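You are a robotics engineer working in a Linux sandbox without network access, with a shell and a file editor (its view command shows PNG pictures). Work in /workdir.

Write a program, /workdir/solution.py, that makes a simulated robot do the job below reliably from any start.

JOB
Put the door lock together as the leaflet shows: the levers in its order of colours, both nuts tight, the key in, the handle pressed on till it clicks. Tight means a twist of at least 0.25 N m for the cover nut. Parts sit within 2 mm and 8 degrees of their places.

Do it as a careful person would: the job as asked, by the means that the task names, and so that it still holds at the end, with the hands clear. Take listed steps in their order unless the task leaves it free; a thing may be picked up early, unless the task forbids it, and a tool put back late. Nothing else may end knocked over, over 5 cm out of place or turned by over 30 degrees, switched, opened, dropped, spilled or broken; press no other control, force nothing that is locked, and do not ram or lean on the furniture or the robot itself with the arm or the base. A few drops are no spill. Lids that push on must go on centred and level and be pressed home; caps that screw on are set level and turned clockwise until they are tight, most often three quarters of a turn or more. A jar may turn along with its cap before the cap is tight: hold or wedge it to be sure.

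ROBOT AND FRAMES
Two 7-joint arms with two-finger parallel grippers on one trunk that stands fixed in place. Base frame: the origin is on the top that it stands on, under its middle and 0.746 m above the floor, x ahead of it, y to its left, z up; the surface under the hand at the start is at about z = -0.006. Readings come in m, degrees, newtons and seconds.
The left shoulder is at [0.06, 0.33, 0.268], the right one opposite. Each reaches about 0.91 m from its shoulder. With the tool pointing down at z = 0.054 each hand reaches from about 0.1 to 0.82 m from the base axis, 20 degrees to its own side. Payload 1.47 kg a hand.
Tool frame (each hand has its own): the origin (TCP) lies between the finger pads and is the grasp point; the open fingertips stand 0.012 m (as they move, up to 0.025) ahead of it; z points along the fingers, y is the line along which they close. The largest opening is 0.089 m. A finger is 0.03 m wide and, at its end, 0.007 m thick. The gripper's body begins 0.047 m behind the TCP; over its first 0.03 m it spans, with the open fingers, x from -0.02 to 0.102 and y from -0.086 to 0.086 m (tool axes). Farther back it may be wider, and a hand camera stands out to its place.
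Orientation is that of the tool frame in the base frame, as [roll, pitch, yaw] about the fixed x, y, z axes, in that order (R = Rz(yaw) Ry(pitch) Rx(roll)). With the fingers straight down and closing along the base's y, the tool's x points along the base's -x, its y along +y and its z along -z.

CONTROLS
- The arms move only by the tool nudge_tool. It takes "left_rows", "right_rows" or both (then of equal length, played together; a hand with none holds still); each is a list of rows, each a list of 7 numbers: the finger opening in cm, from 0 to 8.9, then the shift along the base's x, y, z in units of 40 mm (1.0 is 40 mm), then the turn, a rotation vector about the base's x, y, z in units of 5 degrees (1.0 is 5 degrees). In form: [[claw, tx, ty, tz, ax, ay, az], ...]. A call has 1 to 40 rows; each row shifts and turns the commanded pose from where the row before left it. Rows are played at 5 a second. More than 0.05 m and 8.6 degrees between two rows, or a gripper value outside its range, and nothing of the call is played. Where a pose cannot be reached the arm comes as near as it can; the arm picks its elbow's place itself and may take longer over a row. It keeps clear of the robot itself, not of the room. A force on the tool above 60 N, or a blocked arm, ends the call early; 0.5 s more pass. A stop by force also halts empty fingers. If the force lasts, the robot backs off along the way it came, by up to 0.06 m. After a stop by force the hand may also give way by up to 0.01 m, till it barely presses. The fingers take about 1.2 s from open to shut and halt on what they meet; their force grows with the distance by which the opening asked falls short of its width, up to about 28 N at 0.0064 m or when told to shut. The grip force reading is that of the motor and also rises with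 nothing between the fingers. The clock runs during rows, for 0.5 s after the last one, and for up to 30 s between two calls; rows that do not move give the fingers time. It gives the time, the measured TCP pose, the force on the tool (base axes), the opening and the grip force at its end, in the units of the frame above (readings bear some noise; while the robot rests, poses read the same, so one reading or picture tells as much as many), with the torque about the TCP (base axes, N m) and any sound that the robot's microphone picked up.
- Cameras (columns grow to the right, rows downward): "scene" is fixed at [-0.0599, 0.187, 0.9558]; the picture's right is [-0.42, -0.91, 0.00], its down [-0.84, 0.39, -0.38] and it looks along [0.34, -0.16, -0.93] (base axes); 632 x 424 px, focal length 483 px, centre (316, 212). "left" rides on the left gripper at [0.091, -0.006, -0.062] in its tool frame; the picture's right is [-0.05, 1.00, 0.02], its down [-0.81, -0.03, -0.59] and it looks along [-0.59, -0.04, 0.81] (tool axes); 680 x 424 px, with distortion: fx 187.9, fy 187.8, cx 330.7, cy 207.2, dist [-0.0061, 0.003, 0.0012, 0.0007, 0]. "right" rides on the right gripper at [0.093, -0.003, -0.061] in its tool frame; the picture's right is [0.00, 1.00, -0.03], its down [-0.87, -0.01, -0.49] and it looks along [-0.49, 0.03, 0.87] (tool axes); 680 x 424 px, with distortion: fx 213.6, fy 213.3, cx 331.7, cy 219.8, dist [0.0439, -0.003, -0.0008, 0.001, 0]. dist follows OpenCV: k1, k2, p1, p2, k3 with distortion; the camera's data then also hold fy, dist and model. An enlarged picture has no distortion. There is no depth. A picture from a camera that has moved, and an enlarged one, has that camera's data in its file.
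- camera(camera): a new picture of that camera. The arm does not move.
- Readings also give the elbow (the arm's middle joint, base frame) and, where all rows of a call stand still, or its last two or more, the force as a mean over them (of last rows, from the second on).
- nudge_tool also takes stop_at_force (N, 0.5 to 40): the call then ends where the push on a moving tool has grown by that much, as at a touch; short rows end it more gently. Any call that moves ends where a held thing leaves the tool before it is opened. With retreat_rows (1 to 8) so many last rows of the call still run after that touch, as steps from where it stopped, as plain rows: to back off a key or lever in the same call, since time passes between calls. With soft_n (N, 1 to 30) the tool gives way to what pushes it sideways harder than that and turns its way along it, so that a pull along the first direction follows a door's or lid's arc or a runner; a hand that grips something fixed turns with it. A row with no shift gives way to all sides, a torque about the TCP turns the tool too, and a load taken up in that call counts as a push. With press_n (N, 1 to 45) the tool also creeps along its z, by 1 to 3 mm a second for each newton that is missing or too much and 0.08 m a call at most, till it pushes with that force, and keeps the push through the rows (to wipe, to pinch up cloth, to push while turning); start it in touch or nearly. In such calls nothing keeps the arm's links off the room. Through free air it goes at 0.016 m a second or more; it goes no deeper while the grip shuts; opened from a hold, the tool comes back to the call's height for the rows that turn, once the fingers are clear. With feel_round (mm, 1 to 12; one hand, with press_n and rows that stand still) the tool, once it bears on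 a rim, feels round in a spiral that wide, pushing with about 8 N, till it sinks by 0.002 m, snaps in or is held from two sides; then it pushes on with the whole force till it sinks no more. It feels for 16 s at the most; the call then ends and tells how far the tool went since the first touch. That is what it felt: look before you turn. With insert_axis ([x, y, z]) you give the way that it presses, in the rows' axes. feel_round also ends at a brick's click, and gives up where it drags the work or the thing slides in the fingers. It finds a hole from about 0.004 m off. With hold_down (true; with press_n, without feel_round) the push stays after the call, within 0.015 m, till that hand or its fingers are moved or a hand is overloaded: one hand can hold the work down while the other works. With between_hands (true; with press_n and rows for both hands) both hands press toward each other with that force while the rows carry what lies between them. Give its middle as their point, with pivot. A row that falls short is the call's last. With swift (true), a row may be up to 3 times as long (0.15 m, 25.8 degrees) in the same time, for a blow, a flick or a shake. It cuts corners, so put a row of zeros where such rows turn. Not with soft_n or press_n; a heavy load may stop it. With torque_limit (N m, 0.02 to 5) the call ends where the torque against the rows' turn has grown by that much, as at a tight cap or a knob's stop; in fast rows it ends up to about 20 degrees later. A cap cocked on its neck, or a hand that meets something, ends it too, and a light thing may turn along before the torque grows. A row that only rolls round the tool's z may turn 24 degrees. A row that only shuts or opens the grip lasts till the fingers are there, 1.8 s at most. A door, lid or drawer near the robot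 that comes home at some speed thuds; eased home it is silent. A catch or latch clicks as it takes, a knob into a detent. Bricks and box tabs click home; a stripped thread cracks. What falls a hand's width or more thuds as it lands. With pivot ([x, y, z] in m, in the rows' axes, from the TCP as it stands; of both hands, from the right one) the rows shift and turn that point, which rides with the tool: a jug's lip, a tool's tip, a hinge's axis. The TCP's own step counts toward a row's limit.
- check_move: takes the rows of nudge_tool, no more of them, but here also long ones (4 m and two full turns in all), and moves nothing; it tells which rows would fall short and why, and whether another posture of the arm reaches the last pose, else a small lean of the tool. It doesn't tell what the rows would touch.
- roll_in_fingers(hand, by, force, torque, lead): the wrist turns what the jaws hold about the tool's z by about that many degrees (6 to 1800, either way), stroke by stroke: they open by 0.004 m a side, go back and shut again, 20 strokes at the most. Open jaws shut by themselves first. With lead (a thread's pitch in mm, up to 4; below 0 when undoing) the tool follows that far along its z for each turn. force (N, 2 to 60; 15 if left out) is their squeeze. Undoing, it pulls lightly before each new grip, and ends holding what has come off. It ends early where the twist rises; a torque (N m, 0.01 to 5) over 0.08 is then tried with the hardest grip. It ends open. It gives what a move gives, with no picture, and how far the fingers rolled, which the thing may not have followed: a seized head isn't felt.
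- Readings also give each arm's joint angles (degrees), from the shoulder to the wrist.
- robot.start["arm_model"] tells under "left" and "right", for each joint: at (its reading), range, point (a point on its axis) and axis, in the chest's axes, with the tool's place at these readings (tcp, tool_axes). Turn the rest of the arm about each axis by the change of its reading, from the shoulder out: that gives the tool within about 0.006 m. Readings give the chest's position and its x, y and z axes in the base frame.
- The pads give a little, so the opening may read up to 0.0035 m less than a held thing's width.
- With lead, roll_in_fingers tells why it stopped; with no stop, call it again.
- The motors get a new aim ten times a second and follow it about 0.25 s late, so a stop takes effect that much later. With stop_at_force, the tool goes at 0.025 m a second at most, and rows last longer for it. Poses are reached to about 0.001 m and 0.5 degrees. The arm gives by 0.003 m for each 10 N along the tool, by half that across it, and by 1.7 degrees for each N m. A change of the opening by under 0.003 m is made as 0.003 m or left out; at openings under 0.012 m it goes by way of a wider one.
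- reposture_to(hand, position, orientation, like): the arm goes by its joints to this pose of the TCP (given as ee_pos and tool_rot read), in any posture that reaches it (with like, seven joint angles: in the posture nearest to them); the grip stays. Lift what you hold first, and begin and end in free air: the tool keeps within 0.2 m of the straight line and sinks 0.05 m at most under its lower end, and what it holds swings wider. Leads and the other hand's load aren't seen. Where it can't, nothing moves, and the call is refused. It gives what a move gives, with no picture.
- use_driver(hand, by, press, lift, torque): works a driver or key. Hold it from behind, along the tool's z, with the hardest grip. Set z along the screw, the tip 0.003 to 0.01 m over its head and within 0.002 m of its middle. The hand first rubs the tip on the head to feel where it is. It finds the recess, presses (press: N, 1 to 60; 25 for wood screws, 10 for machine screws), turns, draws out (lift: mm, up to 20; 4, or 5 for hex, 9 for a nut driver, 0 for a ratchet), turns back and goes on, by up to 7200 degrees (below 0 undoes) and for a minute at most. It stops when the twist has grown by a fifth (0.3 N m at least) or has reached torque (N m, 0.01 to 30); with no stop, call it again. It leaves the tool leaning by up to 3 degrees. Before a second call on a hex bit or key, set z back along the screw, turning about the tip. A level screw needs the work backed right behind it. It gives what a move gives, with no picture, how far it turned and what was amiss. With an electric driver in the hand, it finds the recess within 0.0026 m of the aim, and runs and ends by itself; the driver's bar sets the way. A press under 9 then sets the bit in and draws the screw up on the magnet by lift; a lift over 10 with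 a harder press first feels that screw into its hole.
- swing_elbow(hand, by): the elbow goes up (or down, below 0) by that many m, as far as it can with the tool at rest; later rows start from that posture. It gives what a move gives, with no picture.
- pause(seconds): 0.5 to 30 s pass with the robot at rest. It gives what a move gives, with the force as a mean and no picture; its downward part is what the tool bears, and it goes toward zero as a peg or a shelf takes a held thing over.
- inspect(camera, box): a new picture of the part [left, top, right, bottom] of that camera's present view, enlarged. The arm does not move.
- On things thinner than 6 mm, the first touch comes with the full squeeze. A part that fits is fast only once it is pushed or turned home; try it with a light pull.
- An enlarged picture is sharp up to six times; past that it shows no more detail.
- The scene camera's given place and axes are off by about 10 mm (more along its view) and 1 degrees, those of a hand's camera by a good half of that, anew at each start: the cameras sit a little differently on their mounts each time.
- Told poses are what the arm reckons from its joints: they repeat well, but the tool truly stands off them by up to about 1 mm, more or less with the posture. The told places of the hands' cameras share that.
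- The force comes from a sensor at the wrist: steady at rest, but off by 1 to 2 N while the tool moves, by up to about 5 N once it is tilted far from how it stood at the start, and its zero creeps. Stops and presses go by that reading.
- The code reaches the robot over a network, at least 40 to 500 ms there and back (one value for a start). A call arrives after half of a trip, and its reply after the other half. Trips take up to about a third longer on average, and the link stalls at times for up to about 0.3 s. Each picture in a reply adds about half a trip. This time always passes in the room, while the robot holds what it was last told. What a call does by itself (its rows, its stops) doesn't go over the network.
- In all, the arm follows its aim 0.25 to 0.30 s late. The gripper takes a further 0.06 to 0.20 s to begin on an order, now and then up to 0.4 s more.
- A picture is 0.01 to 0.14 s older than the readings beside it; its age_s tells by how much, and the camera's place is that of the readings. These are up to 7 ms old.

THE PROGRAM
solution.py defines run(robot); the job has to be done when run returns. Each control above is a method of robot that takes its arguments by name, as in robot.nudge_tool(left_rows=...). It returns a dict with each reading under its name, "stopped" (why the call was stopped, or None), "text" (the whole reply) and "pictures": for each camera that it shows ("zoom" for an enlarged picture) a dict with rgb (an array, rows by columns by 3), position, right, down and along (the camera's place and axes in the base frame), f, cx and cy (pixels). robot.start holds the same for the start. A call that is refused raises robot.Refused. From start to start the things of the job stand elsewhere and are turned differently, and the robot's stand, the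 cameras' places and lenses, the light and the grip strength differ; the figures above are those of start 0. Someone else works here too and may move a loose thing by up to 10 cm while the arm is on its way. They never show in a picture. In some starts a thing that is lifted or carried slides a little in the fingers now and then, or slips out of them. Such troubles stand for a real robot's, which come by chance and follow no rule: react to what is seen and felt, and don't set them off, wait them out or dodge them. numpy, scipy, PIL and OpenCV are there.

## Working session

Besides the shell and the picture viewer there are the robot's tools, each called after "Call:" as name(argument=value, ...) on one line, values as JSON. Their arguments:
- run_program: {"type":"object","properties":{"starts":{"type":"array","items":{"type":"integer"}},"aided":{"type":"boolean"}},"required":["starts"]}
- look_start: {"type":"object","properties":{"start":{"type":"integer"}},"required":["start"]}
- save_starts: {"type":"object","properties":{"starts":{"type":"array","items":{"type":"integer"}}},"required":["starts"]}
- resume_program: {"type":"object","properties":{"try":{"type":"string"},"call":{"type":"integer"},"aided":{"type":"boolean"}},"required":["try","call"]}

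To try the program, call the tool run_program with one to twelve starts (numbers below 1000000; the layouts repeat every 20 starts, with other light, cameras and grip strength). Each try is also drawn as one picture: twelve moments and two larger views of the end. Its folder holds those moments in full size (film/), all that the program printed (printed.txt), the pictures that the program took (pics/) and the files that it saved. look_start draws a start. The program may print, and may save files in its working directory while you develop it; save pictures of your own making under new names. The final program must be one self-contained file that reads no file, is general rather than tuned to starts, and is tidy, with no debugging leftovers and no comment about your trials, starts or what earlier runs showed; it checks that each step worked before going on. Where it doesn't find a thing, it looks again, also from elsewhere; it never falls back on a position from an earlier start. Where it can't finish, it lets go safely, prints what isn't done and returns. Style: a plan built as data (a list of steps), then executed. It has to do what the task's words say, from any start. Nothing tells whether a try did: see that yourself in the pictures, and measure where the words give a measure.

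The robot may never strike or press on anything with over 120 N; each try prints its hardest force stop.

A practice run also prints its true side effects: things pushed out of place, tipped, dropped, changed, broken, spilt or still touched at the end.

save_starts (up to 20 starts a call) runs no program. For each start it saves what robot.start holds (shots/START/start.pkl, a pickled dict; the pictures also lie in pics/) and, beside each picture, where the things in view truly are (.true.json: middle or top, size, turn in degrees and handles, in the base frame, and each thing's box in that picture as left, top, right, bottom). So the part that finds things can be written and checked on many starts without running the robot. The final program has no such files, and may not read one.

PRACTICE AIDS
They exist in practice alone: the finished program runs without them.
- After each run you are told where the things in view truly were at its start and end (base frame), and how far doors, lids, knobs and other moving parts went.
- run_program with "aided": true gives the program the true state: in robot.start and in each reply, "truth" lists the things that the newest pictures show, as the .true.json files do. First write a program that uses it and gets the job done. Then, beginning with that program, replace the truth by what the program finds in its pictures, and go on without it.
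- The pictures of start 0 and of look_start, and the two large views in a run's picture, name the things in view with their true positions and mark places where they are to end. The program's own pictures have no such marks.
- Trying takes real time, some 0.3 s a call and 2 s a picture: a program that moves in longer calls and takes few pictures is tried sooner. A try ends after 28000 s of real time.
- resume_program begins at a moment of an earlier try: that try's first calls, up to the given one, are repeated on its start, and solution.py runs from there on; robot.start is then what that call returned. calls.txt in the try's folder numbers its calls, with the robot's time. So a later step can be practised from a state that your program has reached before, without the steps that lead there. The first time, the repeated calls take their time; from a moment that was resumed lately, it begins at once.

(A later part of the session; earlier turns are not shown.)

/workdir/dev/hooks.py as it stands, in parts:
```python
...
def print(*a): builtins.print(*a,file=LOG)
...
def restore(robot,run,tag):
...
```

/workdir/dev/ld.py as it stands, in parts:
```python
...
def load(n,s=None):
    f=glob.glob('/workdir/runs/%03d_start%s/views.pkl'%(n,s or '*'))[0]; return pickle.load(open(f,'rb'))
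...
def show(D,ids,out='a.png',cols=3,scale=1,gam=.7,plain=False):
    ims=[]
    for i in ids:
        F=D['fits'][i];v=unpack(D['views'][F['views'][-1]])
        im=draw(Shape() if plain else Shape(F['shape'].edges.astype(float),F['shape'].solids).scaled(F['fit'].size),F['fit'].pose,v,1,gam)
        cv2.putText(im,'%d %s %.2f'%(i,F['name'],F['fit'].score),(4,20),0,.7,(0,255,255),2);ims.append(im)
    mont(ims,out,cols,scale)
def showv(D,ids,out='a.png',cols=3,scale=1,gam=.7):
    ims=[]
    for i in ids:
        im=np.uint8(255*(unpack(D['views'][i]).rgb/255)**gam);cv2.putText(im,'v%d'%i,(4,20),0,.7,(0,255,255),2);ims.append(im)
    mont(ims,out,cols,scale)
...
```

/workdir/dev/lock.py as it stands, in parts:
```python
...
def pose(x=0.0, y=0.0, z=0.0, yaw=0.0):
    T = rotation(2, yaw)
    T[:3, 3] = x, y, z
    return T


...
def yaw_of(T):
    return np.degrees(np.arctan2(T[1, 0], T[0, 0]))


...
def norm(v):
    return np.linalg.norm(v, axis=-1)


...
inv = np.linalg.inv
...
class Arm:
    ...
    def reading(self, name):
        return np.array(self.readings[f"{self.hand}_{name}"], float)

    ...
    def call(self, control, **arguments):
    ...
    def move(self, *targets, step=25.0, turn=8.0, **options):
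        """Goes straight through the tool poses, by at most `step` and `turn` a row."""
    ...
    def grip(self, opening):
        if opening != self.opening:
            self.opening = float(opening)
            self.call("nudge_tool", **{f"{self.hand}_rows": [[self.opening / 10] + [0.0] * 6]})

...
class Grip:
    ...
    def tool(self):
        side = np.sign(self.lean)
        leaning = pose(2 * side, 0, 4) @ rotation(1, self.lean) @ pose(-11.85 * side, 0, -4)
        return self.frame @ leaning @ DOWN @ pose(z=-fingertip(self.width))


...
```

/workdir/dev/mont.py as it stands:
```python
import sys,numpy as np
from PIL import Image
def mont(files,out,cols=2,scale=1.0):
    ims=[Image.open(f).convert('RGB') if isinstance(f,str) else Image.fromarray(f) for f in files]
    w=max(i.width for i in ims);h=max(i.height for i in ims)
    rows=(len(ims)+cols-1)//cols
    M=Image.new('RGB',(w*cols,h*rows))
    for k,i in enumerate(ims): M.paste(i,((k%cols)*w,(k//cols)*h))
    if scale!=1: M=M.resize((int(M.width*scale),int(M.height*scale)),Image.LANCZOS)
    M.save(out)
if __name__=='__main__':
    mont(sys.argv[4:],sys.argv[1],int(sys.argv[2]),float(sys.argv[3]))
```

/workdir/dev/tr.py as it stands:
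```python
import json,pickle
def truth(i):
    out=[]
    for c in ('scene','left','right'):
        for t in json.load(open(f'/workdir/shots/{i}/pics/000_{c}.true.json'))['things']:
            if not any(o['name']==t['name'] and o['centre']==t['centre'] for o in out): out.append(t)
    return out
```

```bash
cd /workdir && echo "### 47"; sed -n '/#18[0-2] /,/#190 /p' runs/031_start47/log.txt | cut -c1-130 | head -12; sed -n '/== tighten first/,/== set_in second/p' runs/031_start47/log.txt | cut -c1-200 | grep -v -E "nudge.*\] +$|torque_limit': 0.25} $" | sed 's/stopped in row/row/'; sed -n '/== tighten second/,/Trying/p' runs/031_start47/log.txt | cut -c1-200 | grep -v -E "nudge.*\] +$|torque_limit': 0.25} $"
```

```text
### 47
   #181 t322 r repos [207.   -2.8 259.3] g23.6 F [-0.5  0.1 -0.3] [ 74. -50. -19. 166.  30.  28. -12.] cl108  
   #182 t324 r repos [375.3 -71.1 316.8] g23.6 F [-0.5  0.  -0.1] [ 74. -54. -32. 164.  62.  -1. -18.] cl120  
   #183 REFUSED the robot refused reposture_to: it found no way there; nothing moved
   #184 REFUSED the robot refused reposture_to: it found no way there; nothing moved
   #185 t327 r repos [ 428.9 -162.3  274.3] g23.6 F [-0.5 -0.3 -0.4] [ 73. -53. -38. 163.  78. -16. -21.] cl125  
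   #186 t328 r repos [ 419.  -256.9  206.9] g23.6 F [-0.5  0.3 -0.3] [ 72. -52. -43. 161.  99. -31. -28.] cl117  
   #187 t330 r repos [ 241.9 -370.7  129.7] g23.6 F [-0.3 -0.1  0.1] [ 74. -52. -57. 158. 133. -65. -38.] cl64  
      fit45 v73 red lever: 0.82 seen 160 [-0.04 -0.07 -0.03] [ 0.01 -0.03 -0.07] 
      fit46 v74 case: 0.62 seen 1513 [-0.18  0.15  0.02] [-0.01 -0.06 -0.04] 
   #190 t333 r nudge [ 241.8 -370.1   64.3] g23.6 F [-0.8  0.   0.1]  
== tighten first nut call 381 cpu 54
   #382 t648 l repos [ 275.1 -319.2  138.8] g28.0 F [ 0.1  0.1 -0.6] [ -66.   50.  -11.   58.    9.   72. -108.] cl60  
      fit111 v133 case: 0.64 seen 512 [-0.43 -0.04 -0.1 ] [ 0.01  0.03 -0.06] 
      fit112 v134 first nut: 0.71 seen 160 [0.16 0.1  1.05] [-0.09 -0.01  0.  ] 
      fit113 v135 case: 0.65 seen 466 [ 0.37 -0.28 -0.1 ] [-0.02  0.04  0.05] 
      fit114 v136 first nut: 0.81 seen 149 [ 0.11  0.07 -0.28] [-0.09  0.02  0.  ] 
   #391 t660 r repos [ 296.1 -421.3  133.7] g0.0 F [-0.2 -0.1 -0.3] [-11. -14. -29. 148.  17.  72.  32.] cl125  
   #393 t665 r nudge [ 293.2 -407.3   55.8] g0.0 F [-0.7  0.2  0.4] {'stop_at_force': 4} row 7 (right hand) TOUCH
   #394 t668 r nudge [ 294.6 -408.    55.3] g0.0 F [-5.1  2.2 24.9] {'press_n': 25, 'insert_axis': [0, 0, -1], 'hold_down': True} 
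      fit115 v137 case: 0.60 seen 490 [0.73 1.06 0.14] [0.02 0.06 0.56] 
      fit116 v138 first nut: 0.78 seen 149 [ 0.01 -0.06  0.33] [-0.02  0.14 -0.  ] 
      fit117 v139 case: 0.60 seen 486 [ 0.05 -0.46  0.22] [0.02 0.05 0.41] 
      fit118 v140 first nut: 0.78 seen 150 [ 0.04  0.1  -0.09] [-0.02  0.12  0.  ] 
      fit119 v141 case: 0.62 seen 481 [ 0.15 -0.39 -0.08] [0.02 0.03 0.47] 
      fit120 v142 first nut: 0.78 seen 150 [ 0.   -0.04  0.04] [0.01 0.11 0.  ] 
      fit121 v143 case: 0.61 seen 482 [ 0.64 -0.4  -0.15] [0.01 0.01 0.24] 
      fit122 v144 first nut: 0.78 seen 150 [0.03 0.05 0.12] [-0.07  0.1  -0.  ] 
      fit123 v145 case: 0.59 seen 482 [-0.07  0.   -0.05] [0.02 0.   0.13] 
      fit124 v146 first nut: 0.80 seen 151 [-0.   -0.03  0.04] [-0.05  0.09 -0.  ] 
      fit125 v147 case: 0.60 seen 481 [ 0.09  0.03 -0.03] [ 0.01 -0.    0.15] 
      fit126 v148 first nut: 0.80 seen 151 [ 0.   -0.02 -0.01] [-0.04  0.08  0.  ] 
   #517 t914 l nudge [ 274.8 -318.8   64.1] g22.8 F [-0.5 -0.9 -0.3] {'torque_limit': 0.25} row 5 (left hand): the torque grew by the amount asked; the commanded pose is now the measured on
      fit127 v149 case: 0.62 seen 472 [0.1  0.23 0.15] [ 0.01  0.   -0.07] 
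      fit128 v150 first nut: 0.81 seen 151 [ 0.   -0.02  0.23] [-0.01  0.09  0.  ] 
   #523 t927 l nudge [ 274.6 -319.4   63.9] g22.8 F [ 0.1 -3.3 -0.5] {'torque_limit': 0.5} 
   #527 t937 l nudge [ 273.6 -319.2   63.7] g22.8 F [ 0.9 -3.  -0.5] {'torque_limit': 0.5} 
   #531 t948 l nudge [ 274.  -319.7   64.1] g22.8 F [ 1.1 -3.2 -0.3] {'torque_limit': 0.5} 
   #535 t958 l nudge [ 273.8 -319.4   63.7] g22.8 F [ 1.3 -5.1 -0.4] {'torque_limit': 0.5} 
      fit129 v151 case: 0.60 seen 534 [-0.4   1.43  0.11] [ 0.04 -0.01 -1.08] 
PRINT Trying again: the first nut does not come tight.
   #547 t993 r repos [ 219.7 -330.9  577.7] g0.0 F [-0.5  0.1  0.1] [-38. -35.  20.  80.  -1. 135.   2.] cl125  
   #548 t994 l repos [ 274.5 -319.7  139. ] g32.8 F [ 0.3  0.1 -0.3] [ -67.   50.   -9.   58.    8.   72. -108.] cl58  
      fit130 v152 case: 0.60 seen 534 [-0.32  0.24 -0.14] [ 0.04 -0.01 -0.06] 
      fit131 v153 first nut: 0.68 seen 161 [-0.24 -0.09  0.2 ] [-0.03 -0.15  0.  ] 
      fit132 v154 case: 0.61 seen 466 [0.42 0.07 0.41] [0.03 0.03 0.06] 
      fit133 v155 first nut: 0.75 seen 150 [-0.35 -0.18  0.12] [ 0.13 -0.11  0.  ] 
   #555 t1003 r repos [ 298.4 -422.   133.1] g0.0 F [-0.5  0.2 -0.3] [-72. -13.  32. 146.  27.  77.  21.] cl125  
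   #557 t1008 r nudge [ 295.2 -408.    55.9] g0.0 F [-0.6  0.2  0.1] {'stop_at_force': 4} row 7 (right hand) TOUCH
   #558 t1011 r nudge [ 296.4 -409.    55.5] g0.0 F [-4.1  2.2 24.2] {'press_n': 25, 'insert_axis': [0, 0, -1], 'hold_down': True} 
   #561 t1016 l nudge [ 276.5 -319.7   64.9] g22.8 F [ 1.6 -1.7 -0.3] {'torque_limit': 0.25} row 3 (left hand): the torque grew by the amount asked; the commanded pose is now the measured o
      fit134 v156 case: 0.62 seen 481 [ 0.9   1.18 -0.14] [0.01 0.04 0.2 ] 
      fit135 v157 first nut: 0.78 seen 151 [-0.08 -0.34  0.47] [0.11 0.09 0.  ] 
   #567 t1026 l nudge [ 273.6 -320.5   64.9] g22.8 F [-1.1 -1.7  0.7] {'torque_limit': 0.5} 
   #571 t1036 l nudge [ 274.7 -320.6   65. ] g22.8 F [ 0.8 -4.3 -0.5] {'torque_limit': 0.5} 
   #575 t1047 l nudge [ 274.1 -320.7   65. ] g22.8 F [ 0.6 -3.7 -0.3] {'torque_limit': 0.5} 
   #579 t1057 l nudge [ 274.5 -320.5   65. ] g22.8 F [ 0.6 -4.2 -0.3] {'torque_limit': 0.5} 
      fit136 v158 case: 0.62 seen 536 [0.58 0.02 0.06] [ 0.03 -0.01 -0.01] 
PRINT Trying again: the first nut does not come tight.
   #591 t1092 r repos [ 219.9 -331.5  578.5] g0.0 F [-0.4  0.2 -0.3] [-38. -35.  20.  80.  -1. 135.   1.] cl125  
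   #592 t1094 l repos [ 276.5 -321.7  139.4] g32.8 F [ 0.2 -0.4  0.1] [ -68.   51.   -7.   56.    6.   73. -108.] cl60  
      fit137 v159 case: 0.60 seen 532 [ 0.18  0.   -0.  ] [ 0.03 -0.01  0.01] 
      fit138 v160 first nut: 0.63 seen 162 [-0.3  -0.11  0.2 ] [-0.04 -0.17  0.  ] 
      fit139 v161 case: 0.60 seen 471 [0.04 0.09 0.08] [0.03 0.04 0.04] 
      fit140 v162 first nut: 0.77 seen 150 [-0.36 -0.17 -0.02] [ 0.09 -0.15  0.  ] 
   #599 t1103 r repos [ 299.6 -423.3  134. ] g0.0 F [-0.8  0.4 -0.3] [-72. -12.  32. 146.  27.  77.  21.] cl125  
   #601 t1108 r nudge [ 297.4 -409.1   55.7] g0.0 F [-0.7  0.3  0.3] {'stop_at_force': 4} row 7 (right hand) TOUCH
   #602 t1110 r nudge [ 298.6 -410.6   55.4] g0.0 F [-1.7  4.  23.8] {'press_n': 25, 'insert_axis': [0, 0, -1], 'hold_down': True} 
   #605 t1115 l nudge [ 277.7 -321.8   65.5] g22.8 F [ 1.6 -2.  -0.2] {'torque_limit': 0.25} row 3 (left hand): the torque grew by the amount asked; the commanded pose is now the measured o
      fit141 v163 case: 0.64 seen 484 [1.19 1.07 0.01] [0.02 0.03 0.01] 
      fit142 v164 first nut: 0.76 seen 151 [-0.12 -0.39  0.52] [0.12 0.05 0.  ] 
   #611 t1126 l nudge [ 275.3 -322.4   65. ] g23.2 F [-0.6 -3.8 -0.3] {'torque_limit': 0.5} 
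   #615 t1135 l nudge [ 275.1 -322.7   65. ] g23.2 F [ 0.8 -3.2  0.1] {'torque_limit': 0.5} 
   #619 t1145 l nudge [ 275.3 -322.7   65.1] g23.2 F [ 0.7 -3.8  0.2] {'torque_limit': 0.5} 
   #623 t1155 l nudge [ 275.2 -322.9   65. ] g23.2 F [ 1.2 -2.7  0.5] {'torque_limit': 0.5} 
   #627 t1164 l nudge [ 278.3 -320.8   64.4] g22.8 F [ 2.3  0.2 -0.3] {'torque_limit': 0.25} row 6 (left hand): the torque grew by the amount asked; the commanded pose is now the measured o
      fit143 v165 case: 0.62 seen 536 [ 0.74 -0.36 -0.03] [ 0.02 -0.02  0.01] 
== set_in second nut call 634 cpu 69
== tighten second nut call 666 cpu 71
   #667 t1232 r repos [ 219.7 -399.4  138.8] g27.6 F [-0.3  0.2 -0.6] [ 59. -52. -52. 160. 137. -65. -97.] cl68  
      fit153 v175 case: 0.63 seen 514 [0.53 0.14 0.29] [ 0.01 -0.04  0.2 ] 
      fit154 v176 second nut: 0.72 seen 159 [-0.24  0.14  2.4 ] [-0.07 -0.11  0.  ] 
      fit155 v177 case: 0.57 seen 474 [-0.04  0.13 -0.05] [-0.    0.01  0.06] 
      fit156 v178 second nut: 0.66 seen 147 [-0.21  0.17  0.05] [-0.   -0.16  0.  ] 
   #676 t1244 l repos [392.4 214.  538.2] g0.0 F [ 0.2 -0.2 -0.2] [ -6. -13.  -7.  78.  -7. 112. -25.] cl125  
   #677 t1247 l repos [ 301.6 -258.7  134.7] g0.0 F [-0.4  0.9  0.1] [-39.  30. -26. 104. -31.  34. -96.] cl110  
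   #679 t1252 l nudge [ 295.4 -271.7   55.5] g0.0 F [-0.2  0.7  0.3] {'stop_at_force': 4} stopped in row 9 (left hand) TOUCH
   #680 t1255 l nudge [ 297.7 -276.    55.1] g0.0 F [-1.9  5.3 25.4] {'press_n': 25, 'insert_axis': [0, 0, -1], 'hold_down': True} 
      fit157 v179 case: 0.53 seen 519 [ 1.77  0.46 -0.17] [ 0.01 -0.   -2.24] 
      fit158 v179 case: 0.53 seen 516 [1.98 0.56 0.07] [ 0.08 -0.1  -2.38] 
      fit159 v179 case: 0.53 seen 515 [0.02 0.01 0.01] [ 0.01 -0.01 -0.  ] 
      fit160 v180 second nut: 0.31 seen 139 [-0.09 -0.01 -0.35] [ 0.04 -0.07  0.  ] 
      fit161 v180 second nut: 0.75 seen 138 [-1.14 -0.23 -0.49] [ 0.15 -0.23  0.  ] 
      fit162 v180 second nut: 0.75 seen 138 [-0.03 -0.02 -0.01] [0.01 0.   0.  ] 
      fit163 v181 case: 0.11 seen 507 [ 0.27  1.08 -0.03] [ 0.    0.   -0.06] 
      fit164 v181 case: 0.16 seen 506 [-2.82 11.03 -0.63] [-0.04  0.06  0.94] 
      fit165 v181 case: 0.19 seen 504 [-1.71  1.46 -0.32] [-0.   -0.    1.43] 
PRINT Trying again: the case is not where it should be.
```

```bash
cd /workdir && sed -n '/#680 /,/Trying/p' runs/031_start47/log.txt | cut -c1-110 | grep -v fit; sed -n '/#538 /,/#541 /p;/#582 /,/#584 /p' runs/031_start47/log.txt | cut -c1-140; sed -n '/#98 /,/#101 /p' runs/031_start46/log.txt | cut -c1-500; cd dev; export OMP_NUM_THREADS=1; python3 - <<'E'
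from ld import *
D=load(31,47);show(D,[159,161,163],'b.png',cols=3,scale=.75);a=cv2.imread('b.png')
D=load(31,46);show(D,[22,25,36],'b.png',cols=3,scale=.75);b=cv2.imread('b.png')
D=load(31,55);showv(D,[20,21,22,23,24,25],'b.png',cols=3,scale=.75);c=cv2.imread('b.png')
cv2.imwrite('a.png',np.vstack([a,b,c]))
E
```

```text
   #680 t1255 l nudge [ 297.7 -276.    55.1] g0.0 F [-1.9  5.3 25.4] {'press_n': 25, 'insert_axis': [0, 0, -1]
   #681 t1256 r nudge [ 220.9 -399.9   64.5] g32.8 F [-0.4  0.2  0.2]  
   #682 t1258 r nudge [ 220.4 -401.6   64.9] g23.2 F [-1.  -4.5  0.1]  
   #683 t1260 r nudge [ 219.3 -401.6   64.5] g23.2 F [-2.6 -5.9 -0.1] {'torque_limit': 0.25} 
   #684 t1262 r nudge [ 219.3 -401.5   64.6] g32.4 F [-0.2  0.1 -0.1]  
   #685 t1265 r nudge [ 220.2 -400.3   64.5] g32.4 F [-0.2  0.1 -0.3]  
   #686 t1267 r nudge [ 220.3 -401.1   65.1] g23.2 F [-0.3 -3.7 -0.3]  
   #687 t1269 r nudge [ 218.7 -401.4   64.5] g23.2 F [-2.5 -6.1 -0.5] {'torque_limit': 0.25} 
   #688 t1271 r nudge [ 218.7 -401.4   64.6] g32.4 F [-0.3  0.5 -0.2]  
   #689 t1273 r nudge [ 220.7 -400.    64.4] g32.4 F [-0.2  0.2 -0.3]  
   #690 t1275 r nudge [ 220.3 -400.4   64.9] g23.2 F [-0.2 -2.   0.1]  
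   #691 t1277 r nudge [ 218.2 -401.3   64.4] g23.2 F [-4.7 -6.1  1.2] {'torque_limit': 0.25} 
   #692 t1280 r nudge [ 218.2 -401.3   64.5] g32.8 F [-0.2  0.3 -0.1]  
   #693 t1282 r nudge [ 220.1 -400.1   64.5] g32.8 F [-0.1 -0.1  0.1]  
   #694 t1284 r nudge [ 220.3 -400.1   64.9] g23.2 F [0.1 0.6 0. ]  
   #695 t1286 r nudge [ 218.  -401.3   64.6] g23.2 F [-5.3 -6.2  1.3] {'torque_limit': 0.25} 
   #696 t1288 r nudge [ 218.  -401.3   64.7] g32.8 F [-0.2  0.5 -0.3]  
   #697 t1290 r nudge [ 223.6 -398.4   64. ] g32.8 F [ 0.   0.3 -0.3]  
   #700 t1294 r nudge [ 223.4 -399.1   64. ] g23.2 F [-0.5 -2.8  0. ]  
   #701 t1296 r nudge [ 219.2 -401.1   63.3] g23.2 F [-7.4 -7.8  1.1] {'torque_limit': 0.25} 
   #702 t1298 r nudge [ 219.1 -401.4   63.4] g32.4 F [0.  0.5 0.1]  
   #703 t1301 r nudge [ 227.3 -395.7   64.1] g32.4 F [-0.2  0.5 -0.3]  
   #704 t1302 r nudge [ 227.3 -396.    64.3] g23.2 F [-0.3 -1.1 -0.3]  
   #705 t1305 r nudge [ 221.8 -398.5   63.4] g23.2 F [-10.7 -11.8  -0.1] {'torque_limit': 0.25} 
   #706 t1306 r nudge [ 227.2 -395.5   64.3] g32.8 F [-2.   0.4 -0.7]  
   #707 t1309 r nudge [ 232.6 -395.4   65.5] g34.0 F [-1.8 -8.3  1. ]  
   #708 t1310 r nudge [ 232.1 -395.1   65.7] g23.2 F [-4.4 -8.   2.6]  
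   #709 t1313 r nudge [ 228.5 -395.7   64.8] g23.2 F [-8.9 -8.1  1. ] {'torque_limit': 0.25} 
   #710 t1315 r nudge [ 232.3 -393.    64.8] g33.2 F [-3.  -1.2 -0.2]  
   #711 t1317 r nudge [ 237.4 -392.    66.2] g32.8 F [-0.2  0.8  0.2]  
   #712 t1319 r nudge [ 236.3 -393.8   66.1] g23.2 F [-1.  -4.6 -0.2]  
   #713 t1321 r nudge [ 231.8 -395.4   65.3] g23.2 F [-10.6 -11.   -0.2] {'torque_limit': 0.25} 
   #714 t1322 r nudge [ 236.6 -392.6   65.3] g33.2 F [-2.2  0.  -0.1]  
   #715 t1325 r nudge [ 242.4 -391.5   66.8] g34.8 F [-2.1 -9.6 -1.3]  
PRINT Trying again: the case is not where it should be.
   #538 t964 l nudge [ 275.6 -317.8   63.7] g22.8 F [1.  0.1 0. ]  
   #539 t974 l nudge [ 273.5 -319.4   63.9] g22.8 F [-0.7 -1.3  0.9] {'torque_limit': 0.25} 
   #540 t976 l nudge [ 275.1 -318.4   63.1] g32.8 F [ 0.   0.2 -0.3]  
   #541 t978 l nudge [ 275.3 -317.9   63.2] g32.8 F [ 0.  -0.2 -0.4]  
   #582 t1063 l nudge [ 276.7 -319.1   64.5] g22.8 F [ 2.5 -0.7 -0.2]  
   #583 t1074 l nudge [ 273.6 -320.7   65. ] g23.2 F [-1.1 -1.7  0.8] {'torque_limit': 0.25} 
   #584 t1075 l nudge [ 276.2 -319.1   64.6] g32.8 F [-0.3 -0.1 -0.3]  
   #98 t164 r nudge [240.2  24.5  63.1] g17.7 F [ 0.2 -0.2 -0.6]  
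PRINT depth [ 0.44 -0.27 23.72] [-0.27  0.07 -0.11]
   #99 t169 r nudge [240.5  25.3  45.4] g17.7 F [0.  0.1 0.3] {'stop_at_force': 4.0} stopped in row 21 (right hand) TOUCH
PRINT depth [-0.26  0.31  6.02] [-0.17  0.07 -0.11]
      fit22 v48 follower: 0.66 seen 178 [-0.1   0.02 -0.08] [ 0.08 -0.02  0.09] 
   #101 t176 r nudge [244.5  28.5  38.7] g17.7 F [-0.2 -0.3  0.5] {'press_n': 5, 'insert_axis': [0, 0, -1], 'feel_round': 3} the right tool went since the first touch: [0.0035, 0.0025, -0.0066] stopped in row 1 (right hand): it sank and bears again, or is held from two sides; the commanded pose is now the measured one
```

View /workdir/dev/a.png

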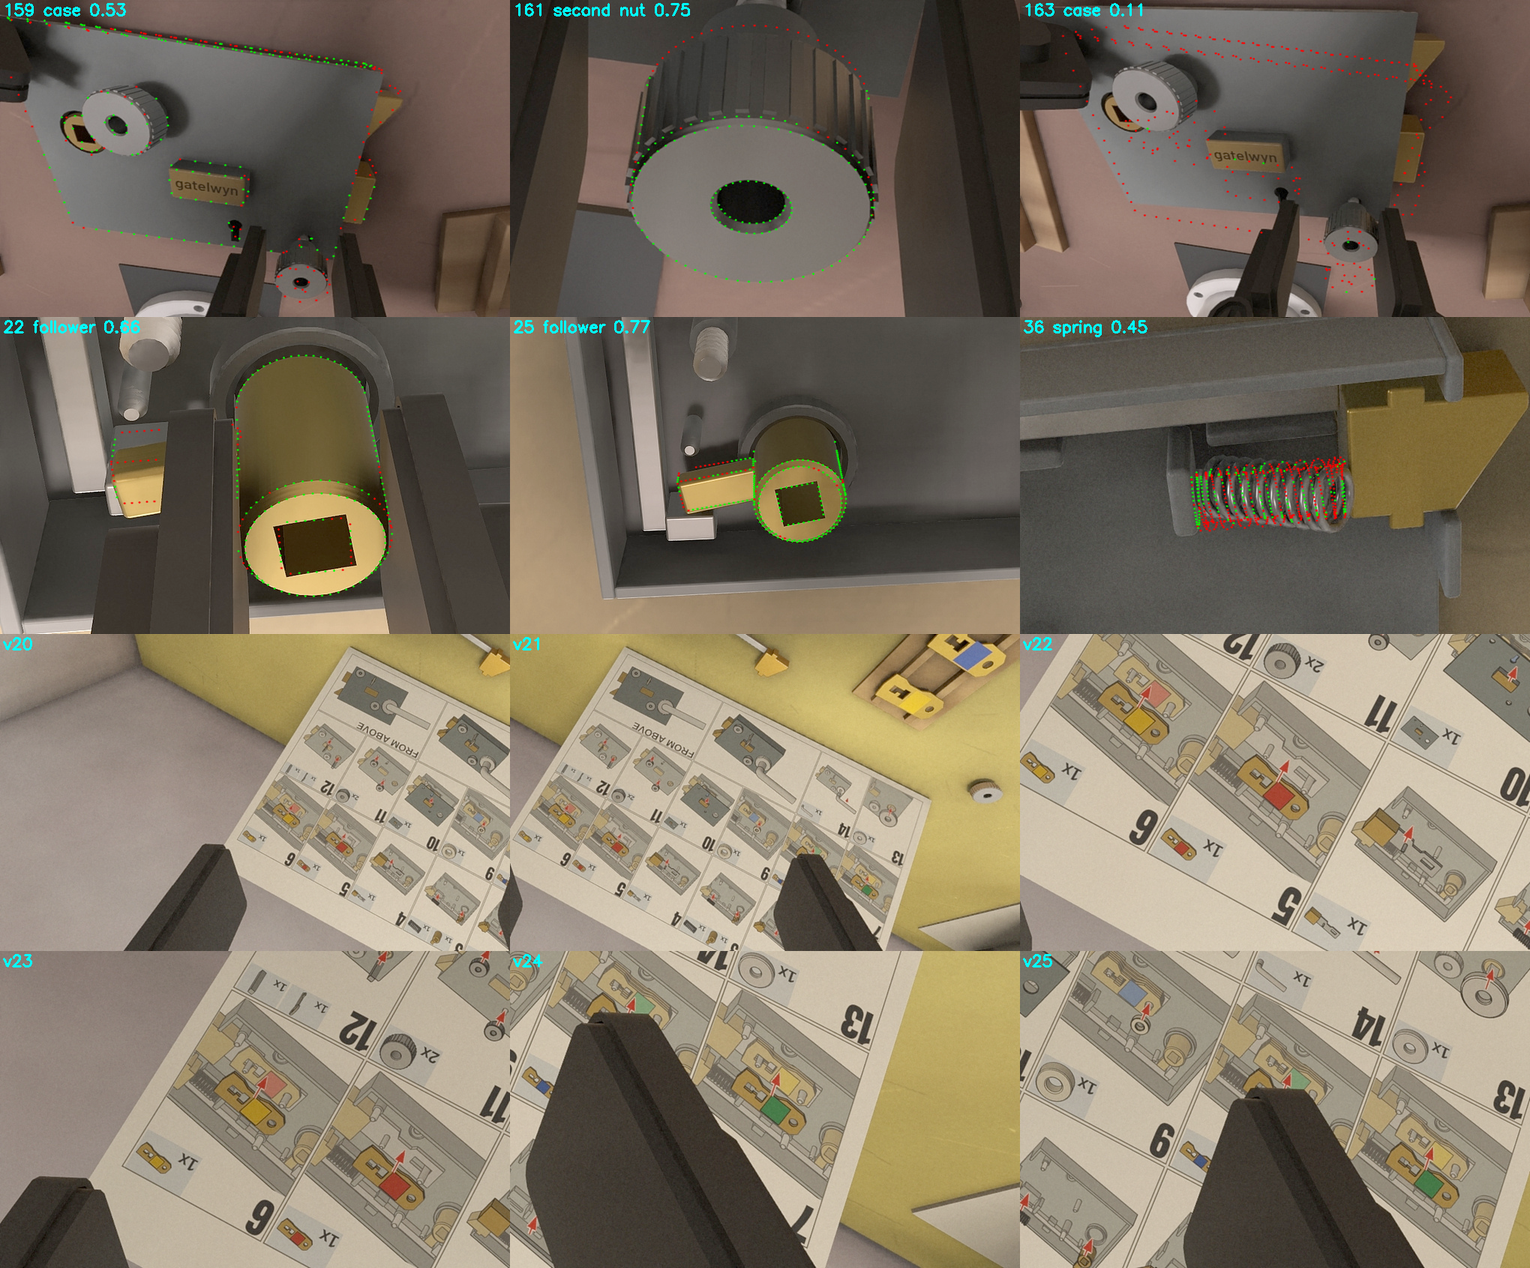

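```bash
cd /workdir && grep -H "roll_in_fingers" runs/0[12]*/solution.py | cut -c1-220; grep -h -i -E "short" runs/*/log.txt | grep -v PRINT | cut -c1-300 | head -3; cat > solution.py <<'E'
import sys; sys.path.insert(0,'/workdir/dev')
import hooks
from lock import *
hooks.STATE['verbose']=False
def run(robot):
    b=hooks.restore(robot,'031_start47','tighten first nut')['bench'];arm=b.arms[0];arm.aim=arm.tool;arm.opening=32.8
    def ang():
        r=robot.camera(camera='left');t=min((t for t in r['truth'] if 'nut' in t['name']),key=lambda t:norm(np.array(t['centre'][:2])*1000-arm.tool[:2,3]));return t['yaw']
    def st(torque,turn,by=90):
        start=arm.aim;arm.grip(0);t0=arm.reading('wrist_torque')[2]
        r=arm.move(start@pose(yaw=by),turn=turn,torque_limit=torque);t1=arm.reading('wrist_torque')[2];f=arm.reading('finger_force');went=yaw_of(inv(start)@arm.tool)
        arm.grip(33);arm.move(start,turn=8);print('limit',torque,'turn',turn,'stopped',bool(r['stopped']),'went %.0f'%went,'tq',t0,t1,'grip',f,'nut',ang())
    print(ang())
    for tq,turn in ((.1,3),(.15,3),(.2,3),(.25,3),(.25,15),(.3,15),(.3,23),(.35,23),(.4,23),(.4,23),(.3,8),(.25,8)): st(tq,turn)
    arm.move(arm.aim@pose(yaw=45))
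    for tq in (.25,.3,.4):
        r=arm.call('roll_in_fingers',hand='left',by=180,force=60,torque=tq);print(tq,[l for l in r['text'].split('\n') if not l.startswith(('left_','right_','chest'))],ang())
E
```

```text
runs/017_start31/solution.py:            r=arm.call('roll_in_fingers',hand=arm.hand,by=360,force=15,torque=.35,lead=1.5); arm.aim=arm.tool
runs/022_start31/solution.py:        r=arm.call('roll_in_fingers',hand='left',by=360,force=15,torque=0.35,lead=1); print(r['text']); print({k:v for k,v in r.items() if k not in('text','pictures','truth')})
```

Call:
resume_program(try="031_start47", call=515, aided=true)

```text
start 47: the program ran to its end; ended at 1054 s after 69 calls; force stops 0; side effects: lock latch is still touched; lock bolt is still touched; lock cover is still touched; picture: runs/032_start47/film.png
truly, at the start (base frame, m): lock case middle [0.252, -0.338, 0.019], turned -88.0 degrees; red lock lever middle [0.145, -0.125, 0.017], turned 74.0 degrees; yellow lock lever middle [0.263, -0.157, 0.017], turned -86.0 degrees; green lock lever middle [0.205, -0.143, 0.017], turned 60.0 degrees; blue lock lever middle [0.312, -0.173, 0.017], turned -115.0 degrees; latch bolt middle [0.36, -0.276, 0.009], turned -97.0 degrees; dead bolt middle [0.424, -0.307, 0.009], turned -86.0 degrees; brass follower middle [0.109, -0.043, 0.012], turned -113.0 degrees; nylon spacer middle [0.316, -0.027, 0.002], turned -61.0 degrees; handle rose middle [0.336, 0.016, 0.003], turned -94.0 degrees; lock cover middle [0.195, -0.572, 0.022], turned 30.0 degrees; square spindle middle [0.405, -0.46, 0.031], turned 69.0 degrees; door key middle [0.397, -0.513, 0.04], turned -98.0 degrees; coil spring middle [0.388, -0.575, 0.026], turned 82.0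 degrees; cover nut middle [0.47, 0.006, 0.009], turned 117.0 degrees; cover nut middle [0.413, -0.054, 0.009], turned 84.0 degrees
truly, at the end (base frame, m): lock case middle [0.277, -0.347, 0.019], turned -80.0 degrees; red lock lever middle [0.245, -0.342, 0.006], turned -68.0 degrees; yellow lock lever middle [0.277, -0.165, 0.017], turned -86.0 degrees; green lock lever middle [0.249, -0.341, 0.009], turned -89.0 degrees; blue lock lever middle [0.312, -0.172, 0.017], turned -112.0 degrees; latch bolt middle [0.305, -0.347, 0.019], turned -78.0 degrees; dead bolt middle [0.279, -0.366, 0.017], turned -109.0 degrees; brass follower middle [0.283, -0.295, 0.015], turned -81.0 degrees; nylon spacer middle [0.253, -0.3, 0.005], turned 89.0 degrees; lock cover middle [0.172, -0.337, 0.018], turned -83.0 degrees; coil spring middle [0.247, -0.39, 0.009], turned 121.0 degrees; cover nut middle [0.183, -0.332, 0.028], turned -167.0 degrees; cover nut middle [0.413, -0.054, 0.009], turned 84.0 degrees; parts block middle [0.419, -0.531, 0.028], turned -98.0 degrees; cover rest middle [0.204, -0.559, 0.008], turned -71.0 degrees; lever rest middle [0.24, -0.153, 0.007], turned -105.0 degrees
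```

```bash
cd /workdir && grep PRINT runs/032*/log.txt | cut -c1-600; tail -5 runs/032*/printed.txt
```

```text
PRINT -167.0
PRINT limit 0.1 turn 3 stopped False went 89 tq 0.03 0.03 grip 23.1 nut -167.0
PRINT limit 0.15 turn 3 stopped False went 90 tq 0.04 0.03 grip 22.9 nut -167.0
PRINT limit 0.2 turn 3 stopped False went 89 tq 0.03 0.03 grip 22.3 nut -167.0
PRINT limit 0.25 turn 3 stopped False went 90 tq 0.04 0.03 grip 22.8 nut -167.0
PRINT limit 0.25 turn 15 stopped False went 90 tq 0.03 0.03 grip 23.1 nut -167.0
PRINT limit 0.3 turn 15 stopped False went 90 tq 0.03 0.03 grip 22.3 nut -167.0
PRINT limit 0.3 turn 23 stopped False went 90 tq 0.03 0.04 grip 23.1 nut -167.0
PRINT limit 0.35 turn 23 stopped False went 89 tq 0.03 0.03 grip 22.3 nut -167.0
PRINT limit 0.4 turn 23 stopped False went 90 tq 0.03 0.03 grip 22.7 nut -167.0
PRINT limit 0.4 turn 23 stopped False went 90 tq 0.02 0.04 grip 22.4 nut -167.0
PRINT limit 0.3 turn 8 stopped False went 90 tq 0.04 0.04 grip 22.6 nut -167.0
PRINT limit 0.25 turn 8 stopped False went 90 tq 0.03 0.04 grip 22.9 nut -167.0
PRINT 0.25 ['time_s: 1046.7', 'fingers rolled: 0.0', 'strokes: 0', 'stopped: the jaws are shut, and hold nothing'] -167.0
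PRINT 0.3 ['time_s: 1049.9', 'fingers rolled: 0.0', 'strokes: 0', 'stopped: the jaws are shut, and hold nothing'] -167.0
PRINT 0.4 ['time_s: 1053.1', 'fingers rolled: 0.0', 'strokes: 0', 'stopped: the jaws are shut, and hold nothing'] -167.0
```

```bash
cd /workdir && ls -la && wc -l src/*.py && cat build.sh
```

```text
total 44
drwxr-xr-x  8 agent agent 4096 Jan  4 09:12 .
drwxr-xr-x 22 root  root  4096 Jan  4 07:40 ..
-rwxr-xr-x  1 agent agent  281 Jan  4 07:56 build.sh
drwxr-xr-x  3 agent agent 4096 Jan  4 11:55 dev
drwxr-xr-x  2 agent agent 4096 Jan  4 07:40 pics
drwxr-xr-x 60 agent agent 4096 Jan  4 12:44 runs
drwxr-xr-x 22 agent agent 4096 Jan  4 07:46 shots
-rw-r--r--  1 agent agent 1232 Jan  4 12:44 solution.py
drwxr-xr-x  2 agent agent 4096 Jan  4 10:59 src
drwxr-xr-x  3 agent agent 4096 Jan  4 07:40 start0
   71 src/10_geometry.py
   80 src/20_kinematics.py
  164 src/30_shapes.py
  146 src/35_drawings.py
  138 src/40_vision.py
   89 src/45_search.py
  108 src/50_room.py
  175 src/55_arm.py
  112 src/60_parts.py
  181 src/65_bench.py
  218 src/70_steps.py
  120 src/75_nuts.py
   60 src/80_plan.py
 1662 total
#!/bin/bash
# concatenates src/*.py into dev/lock.py; with "final" also into solution.py
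cd /workdir
python3 - <<'P'
import glob
open('dev/lock.py','w').write('\n\n'.join(open(f).read() for f in sorted(glob.glob('src/*.py'))))
P
[ "$1" = final ] && cp dev/lock.py solution.py
true
```

```bash
cd /workdir && cat src/00*.py src/10*.py src/15*.py src/20*.py 2>/dev/null
```

```text
"""Assembles the mortice lock as its leaflet shows.

The hand cameras find the parts and measure them against drawings of their edges. The plan is a list of
steps, each of which picks one part, seats it, and checks the result. Lengths are in mm, angles in degrees.
"""
import contextlib
import itertools
import re
from dataclasses import dataclass, field, replace

import cv2
import numpy as np
from scipy.spatial.transform import Rotation


# ---------------------------------------------------------------- geometry

def rotation(axis, angle):
    """4 x 4 turn (or a stack of them) about the x, y or z axis (0, 1, 2)."""
    a = np.radians(np.asarray(angle, float))
    T = np.tile(np.eye(4), a.shape + (1, 1))
    i, j = (axis + 1) % 3, (axis + 2) % 3
    T[..., i, i] = T[..., j, j] = np.cos(a)
    T[..., j, i] = np.sin(a)
    T[..., i, j] = -np.sin(a)
    return T


def pose(x=0.0, y=0.0, z=0.0, yaw=0.0):
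    T = rotation(2, yaw)
    T[:3, 3] = x, y, z
    return T


def twist(v):
    """Pose from a shift and a rotation vector."""
    T = pose(*v[:3])
    T[:3, :3] = cv2.Rodrigues(np.radians(np.asarray(v[3:6], float)))[0]
    return T


def turn_of(T):
    return Rotation.from_matrix(T[:3, :3]).as_rotvec(degrees=True)


def yaw_of(T):
    return np.degrees(np.arctan2(T[1, 0], T[0, 0]))


def tilt_of(T):
    return np.degrees(np.arccos(np.clip(T[2, 2], -1, 1)))


def apply(T, points):
    return np.asarray(points, float) @ T[:3, :3].T + T[:3, 3]


def wrap(angle, period=360.0):
    return (angle + period / 2) % period - period / 2


def norm(v):
    return np.linalg.norm(v, axis=-1)


def unit(v):
    return v / np.maximum(norm(v), 1e-9)[..., None]


inv = np.linalg.inv
DOWN = rotation(0, 180)
# ---------------------------------------------------------------- arm kinematics

HANDS = ("left", "right")
SHOULDER = {"left": np.array([60.0, 330.0, 268.0]), "right": np.array([60.0, -330.0, 268.0])}
JOINT_SIGN = {"left": np.array([-1, 1, -1, 1, -1, 1, -1]), "right": np.ones(7)}
JOINT_LOW = np.array([-175.0, -116, -175, -3, -175, -95, -175])
JOINT_HIGH = np.array([175.0, 118, 175, 181, 175, 178, 175])
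UPPER_ARM, FOREARM, WRIST = (52.5, 0, 293.0), (-77.5, 0, 342.5), (-76.0, 0, 97.0)
FLANGE_TO_TOOL = pose(0, 0, 149.8, 180)


def link_poses(hand, q):
    """Poses of the seven links and of the tool for joint angles q (..., 7)."""
    q = np.asarray(q, float)
    offsets = (SHOULDER[hand], (0, 0, 0), (0, 0, 0), UPPER_ARM, FOREARM, (0, 0, 0), WRIST)
    T, out = np.eye(4), []
    for k, offset in enumerate(offsets):
        T = T @ pose(*offset) @ rotation(1 if k % 2 else 2, q[..., k])
        out.append(T)
    return out + [T @ FLANGE_TO_TOOL]


def postures(hand, T, spacing=4.0, margin=6.0):
    """Joint angles that reach tool pose T, sampled along the last joint."""
    q7 = np.repeat(np.arange(-172, 173, spacing), 2)
    link6 = T @ inv(FLANGE_TO_TOOL) @ rotation(2, -q7) @ inv(pose(*WRIST))
    v = np.einsum("nji,nj->ni", link6[:, :3, :3], SHOULDER[hand] - link6[:, :3, 3])
    a, b = np.array(UPPER_ARM), np.array(FOREARM)
    with np.errstate(invalid="ignore"):
        bend = np.arccos((norm(v) ** 2 - a @ a - b @ b) / (2 * norm(a) * norm(b)))
        q4 = np.degrees(bend + np.arctan2(a[0], a[2]) - np.arctan2(b[0], b[2]))
        u = -b - rotation(1, -q4)[:, :3, :3] @ a
        q5 = np.degrees(np.arcsin(-v[:, 1] / u[:, 0]))
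        q5[1::2] = wrap(180 - q5[1::2])
        q6 = np.degrees(np.arctan2(u[:, 0] * np.cos(np.radians(q5)), u[:, 2]) - np.arctan2(v[:, 0], v[:, 2]))
        R = link6 @ rotation(1, -q6) @ rotation(2, -q5) @ rotation(1, -q4)
        q1 = np.degrees(np.arctan2(R[:, 1, 2], R[:, 0, 2]))
        q2 = np.degrees(np.arccos(np.clip(R[:, 2, 2], -1, 1)))
        q3 = np.degrees(np.arctan2(R[:, 2, 1], -R[:, 2, 0]))
        q = wrap(np.vstack([np.c_[q1, q2, q3, q4, q5, q6, q7], np.c_[q1 + 180, -q2, q3 + 180, q4, q5, q6, q7]]))
        return q[np.all((q > JOINT_LOW + margin) & (q < JOINT_HIGH - margin), axis=1)]


def nearest_posture(hand, T, like):
    q = postures(hand, T)
    return q[norm(q - like).argmin()]


def beads(*stations):
    """Overlapping spheres (x, y, z, radius) strung along the given ones."""
    out = [np.array(stations[:1], float)]
    for a, b in itertools.pairwise(np.array(stations, float)):
        n = int(np.ceil(norm(b[:3] - a[:3]) / min(a[3], b[3])))
        out.append(np.linspace(a, b, n + 1)[1:])
    return np.vstack(out)


LINK_SPHERES = (
    (0, beads((0, 0, -230, 52), (0, 0, -100, 48), (0, 0, 0, 50))),
    (1, beads((0, 75, 0, 58), (0, 75, 105, 48), (0, 0, 115, 48), (0, 0, 180, 48))),
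    (2, beads((0, 0, 200, 48), (52, 0, 293, 50))),
    (3, beads((0, -80, 0, 52), (-60, -75, 80, 42), (-77, 0, 120, 42))),
    (4, beads((0, 0, -170, 42), (0, -20, -130, 38), (0, -75, -70, 30), (0, -65, 0, 40))),
    (5, beads((0, 0, 0, 42), (-76, 0, -30, 44), (-76, 0, 90, 42))),
    (7, beads((0, 0, -120, 45))),
    (7, beads((0, -33, -75, 32), (0, 33, -75, 32))),
    (7, beads((55, 0, -105, 22), (93, 0, -68, 22))),
    (8, beads((0, -35, -45, 28), (0, -12, 0, 16), (0, 12, 0, 16), (0, 35, -45, 28))),
)


def arm_spheres(hand, q):
    """Centres (..., n, 3), radii and link numbers of the spheres that enclose an arm; link 8 is the fingers."""
    T = link_poses(hand, q)
    T.append(T[-1])
    mirror = (1, JOINT_SIGN[hand][0], 1)
    centres = [s[:, :3] * mirror @ np.swapaxes(T[k][..., :3, :3], -1, -2) + T[k][..., None, :3, 3]
               for k, s in LINK_SPHERES]
    return (np.concatenate(centres, axis=-2), np.concatenate([s[:, 3] for _, s in LINK_SPHERES]),
            np.concatenate([np.full(len(s), k) for k, s in LINK_SPHERES]))
```

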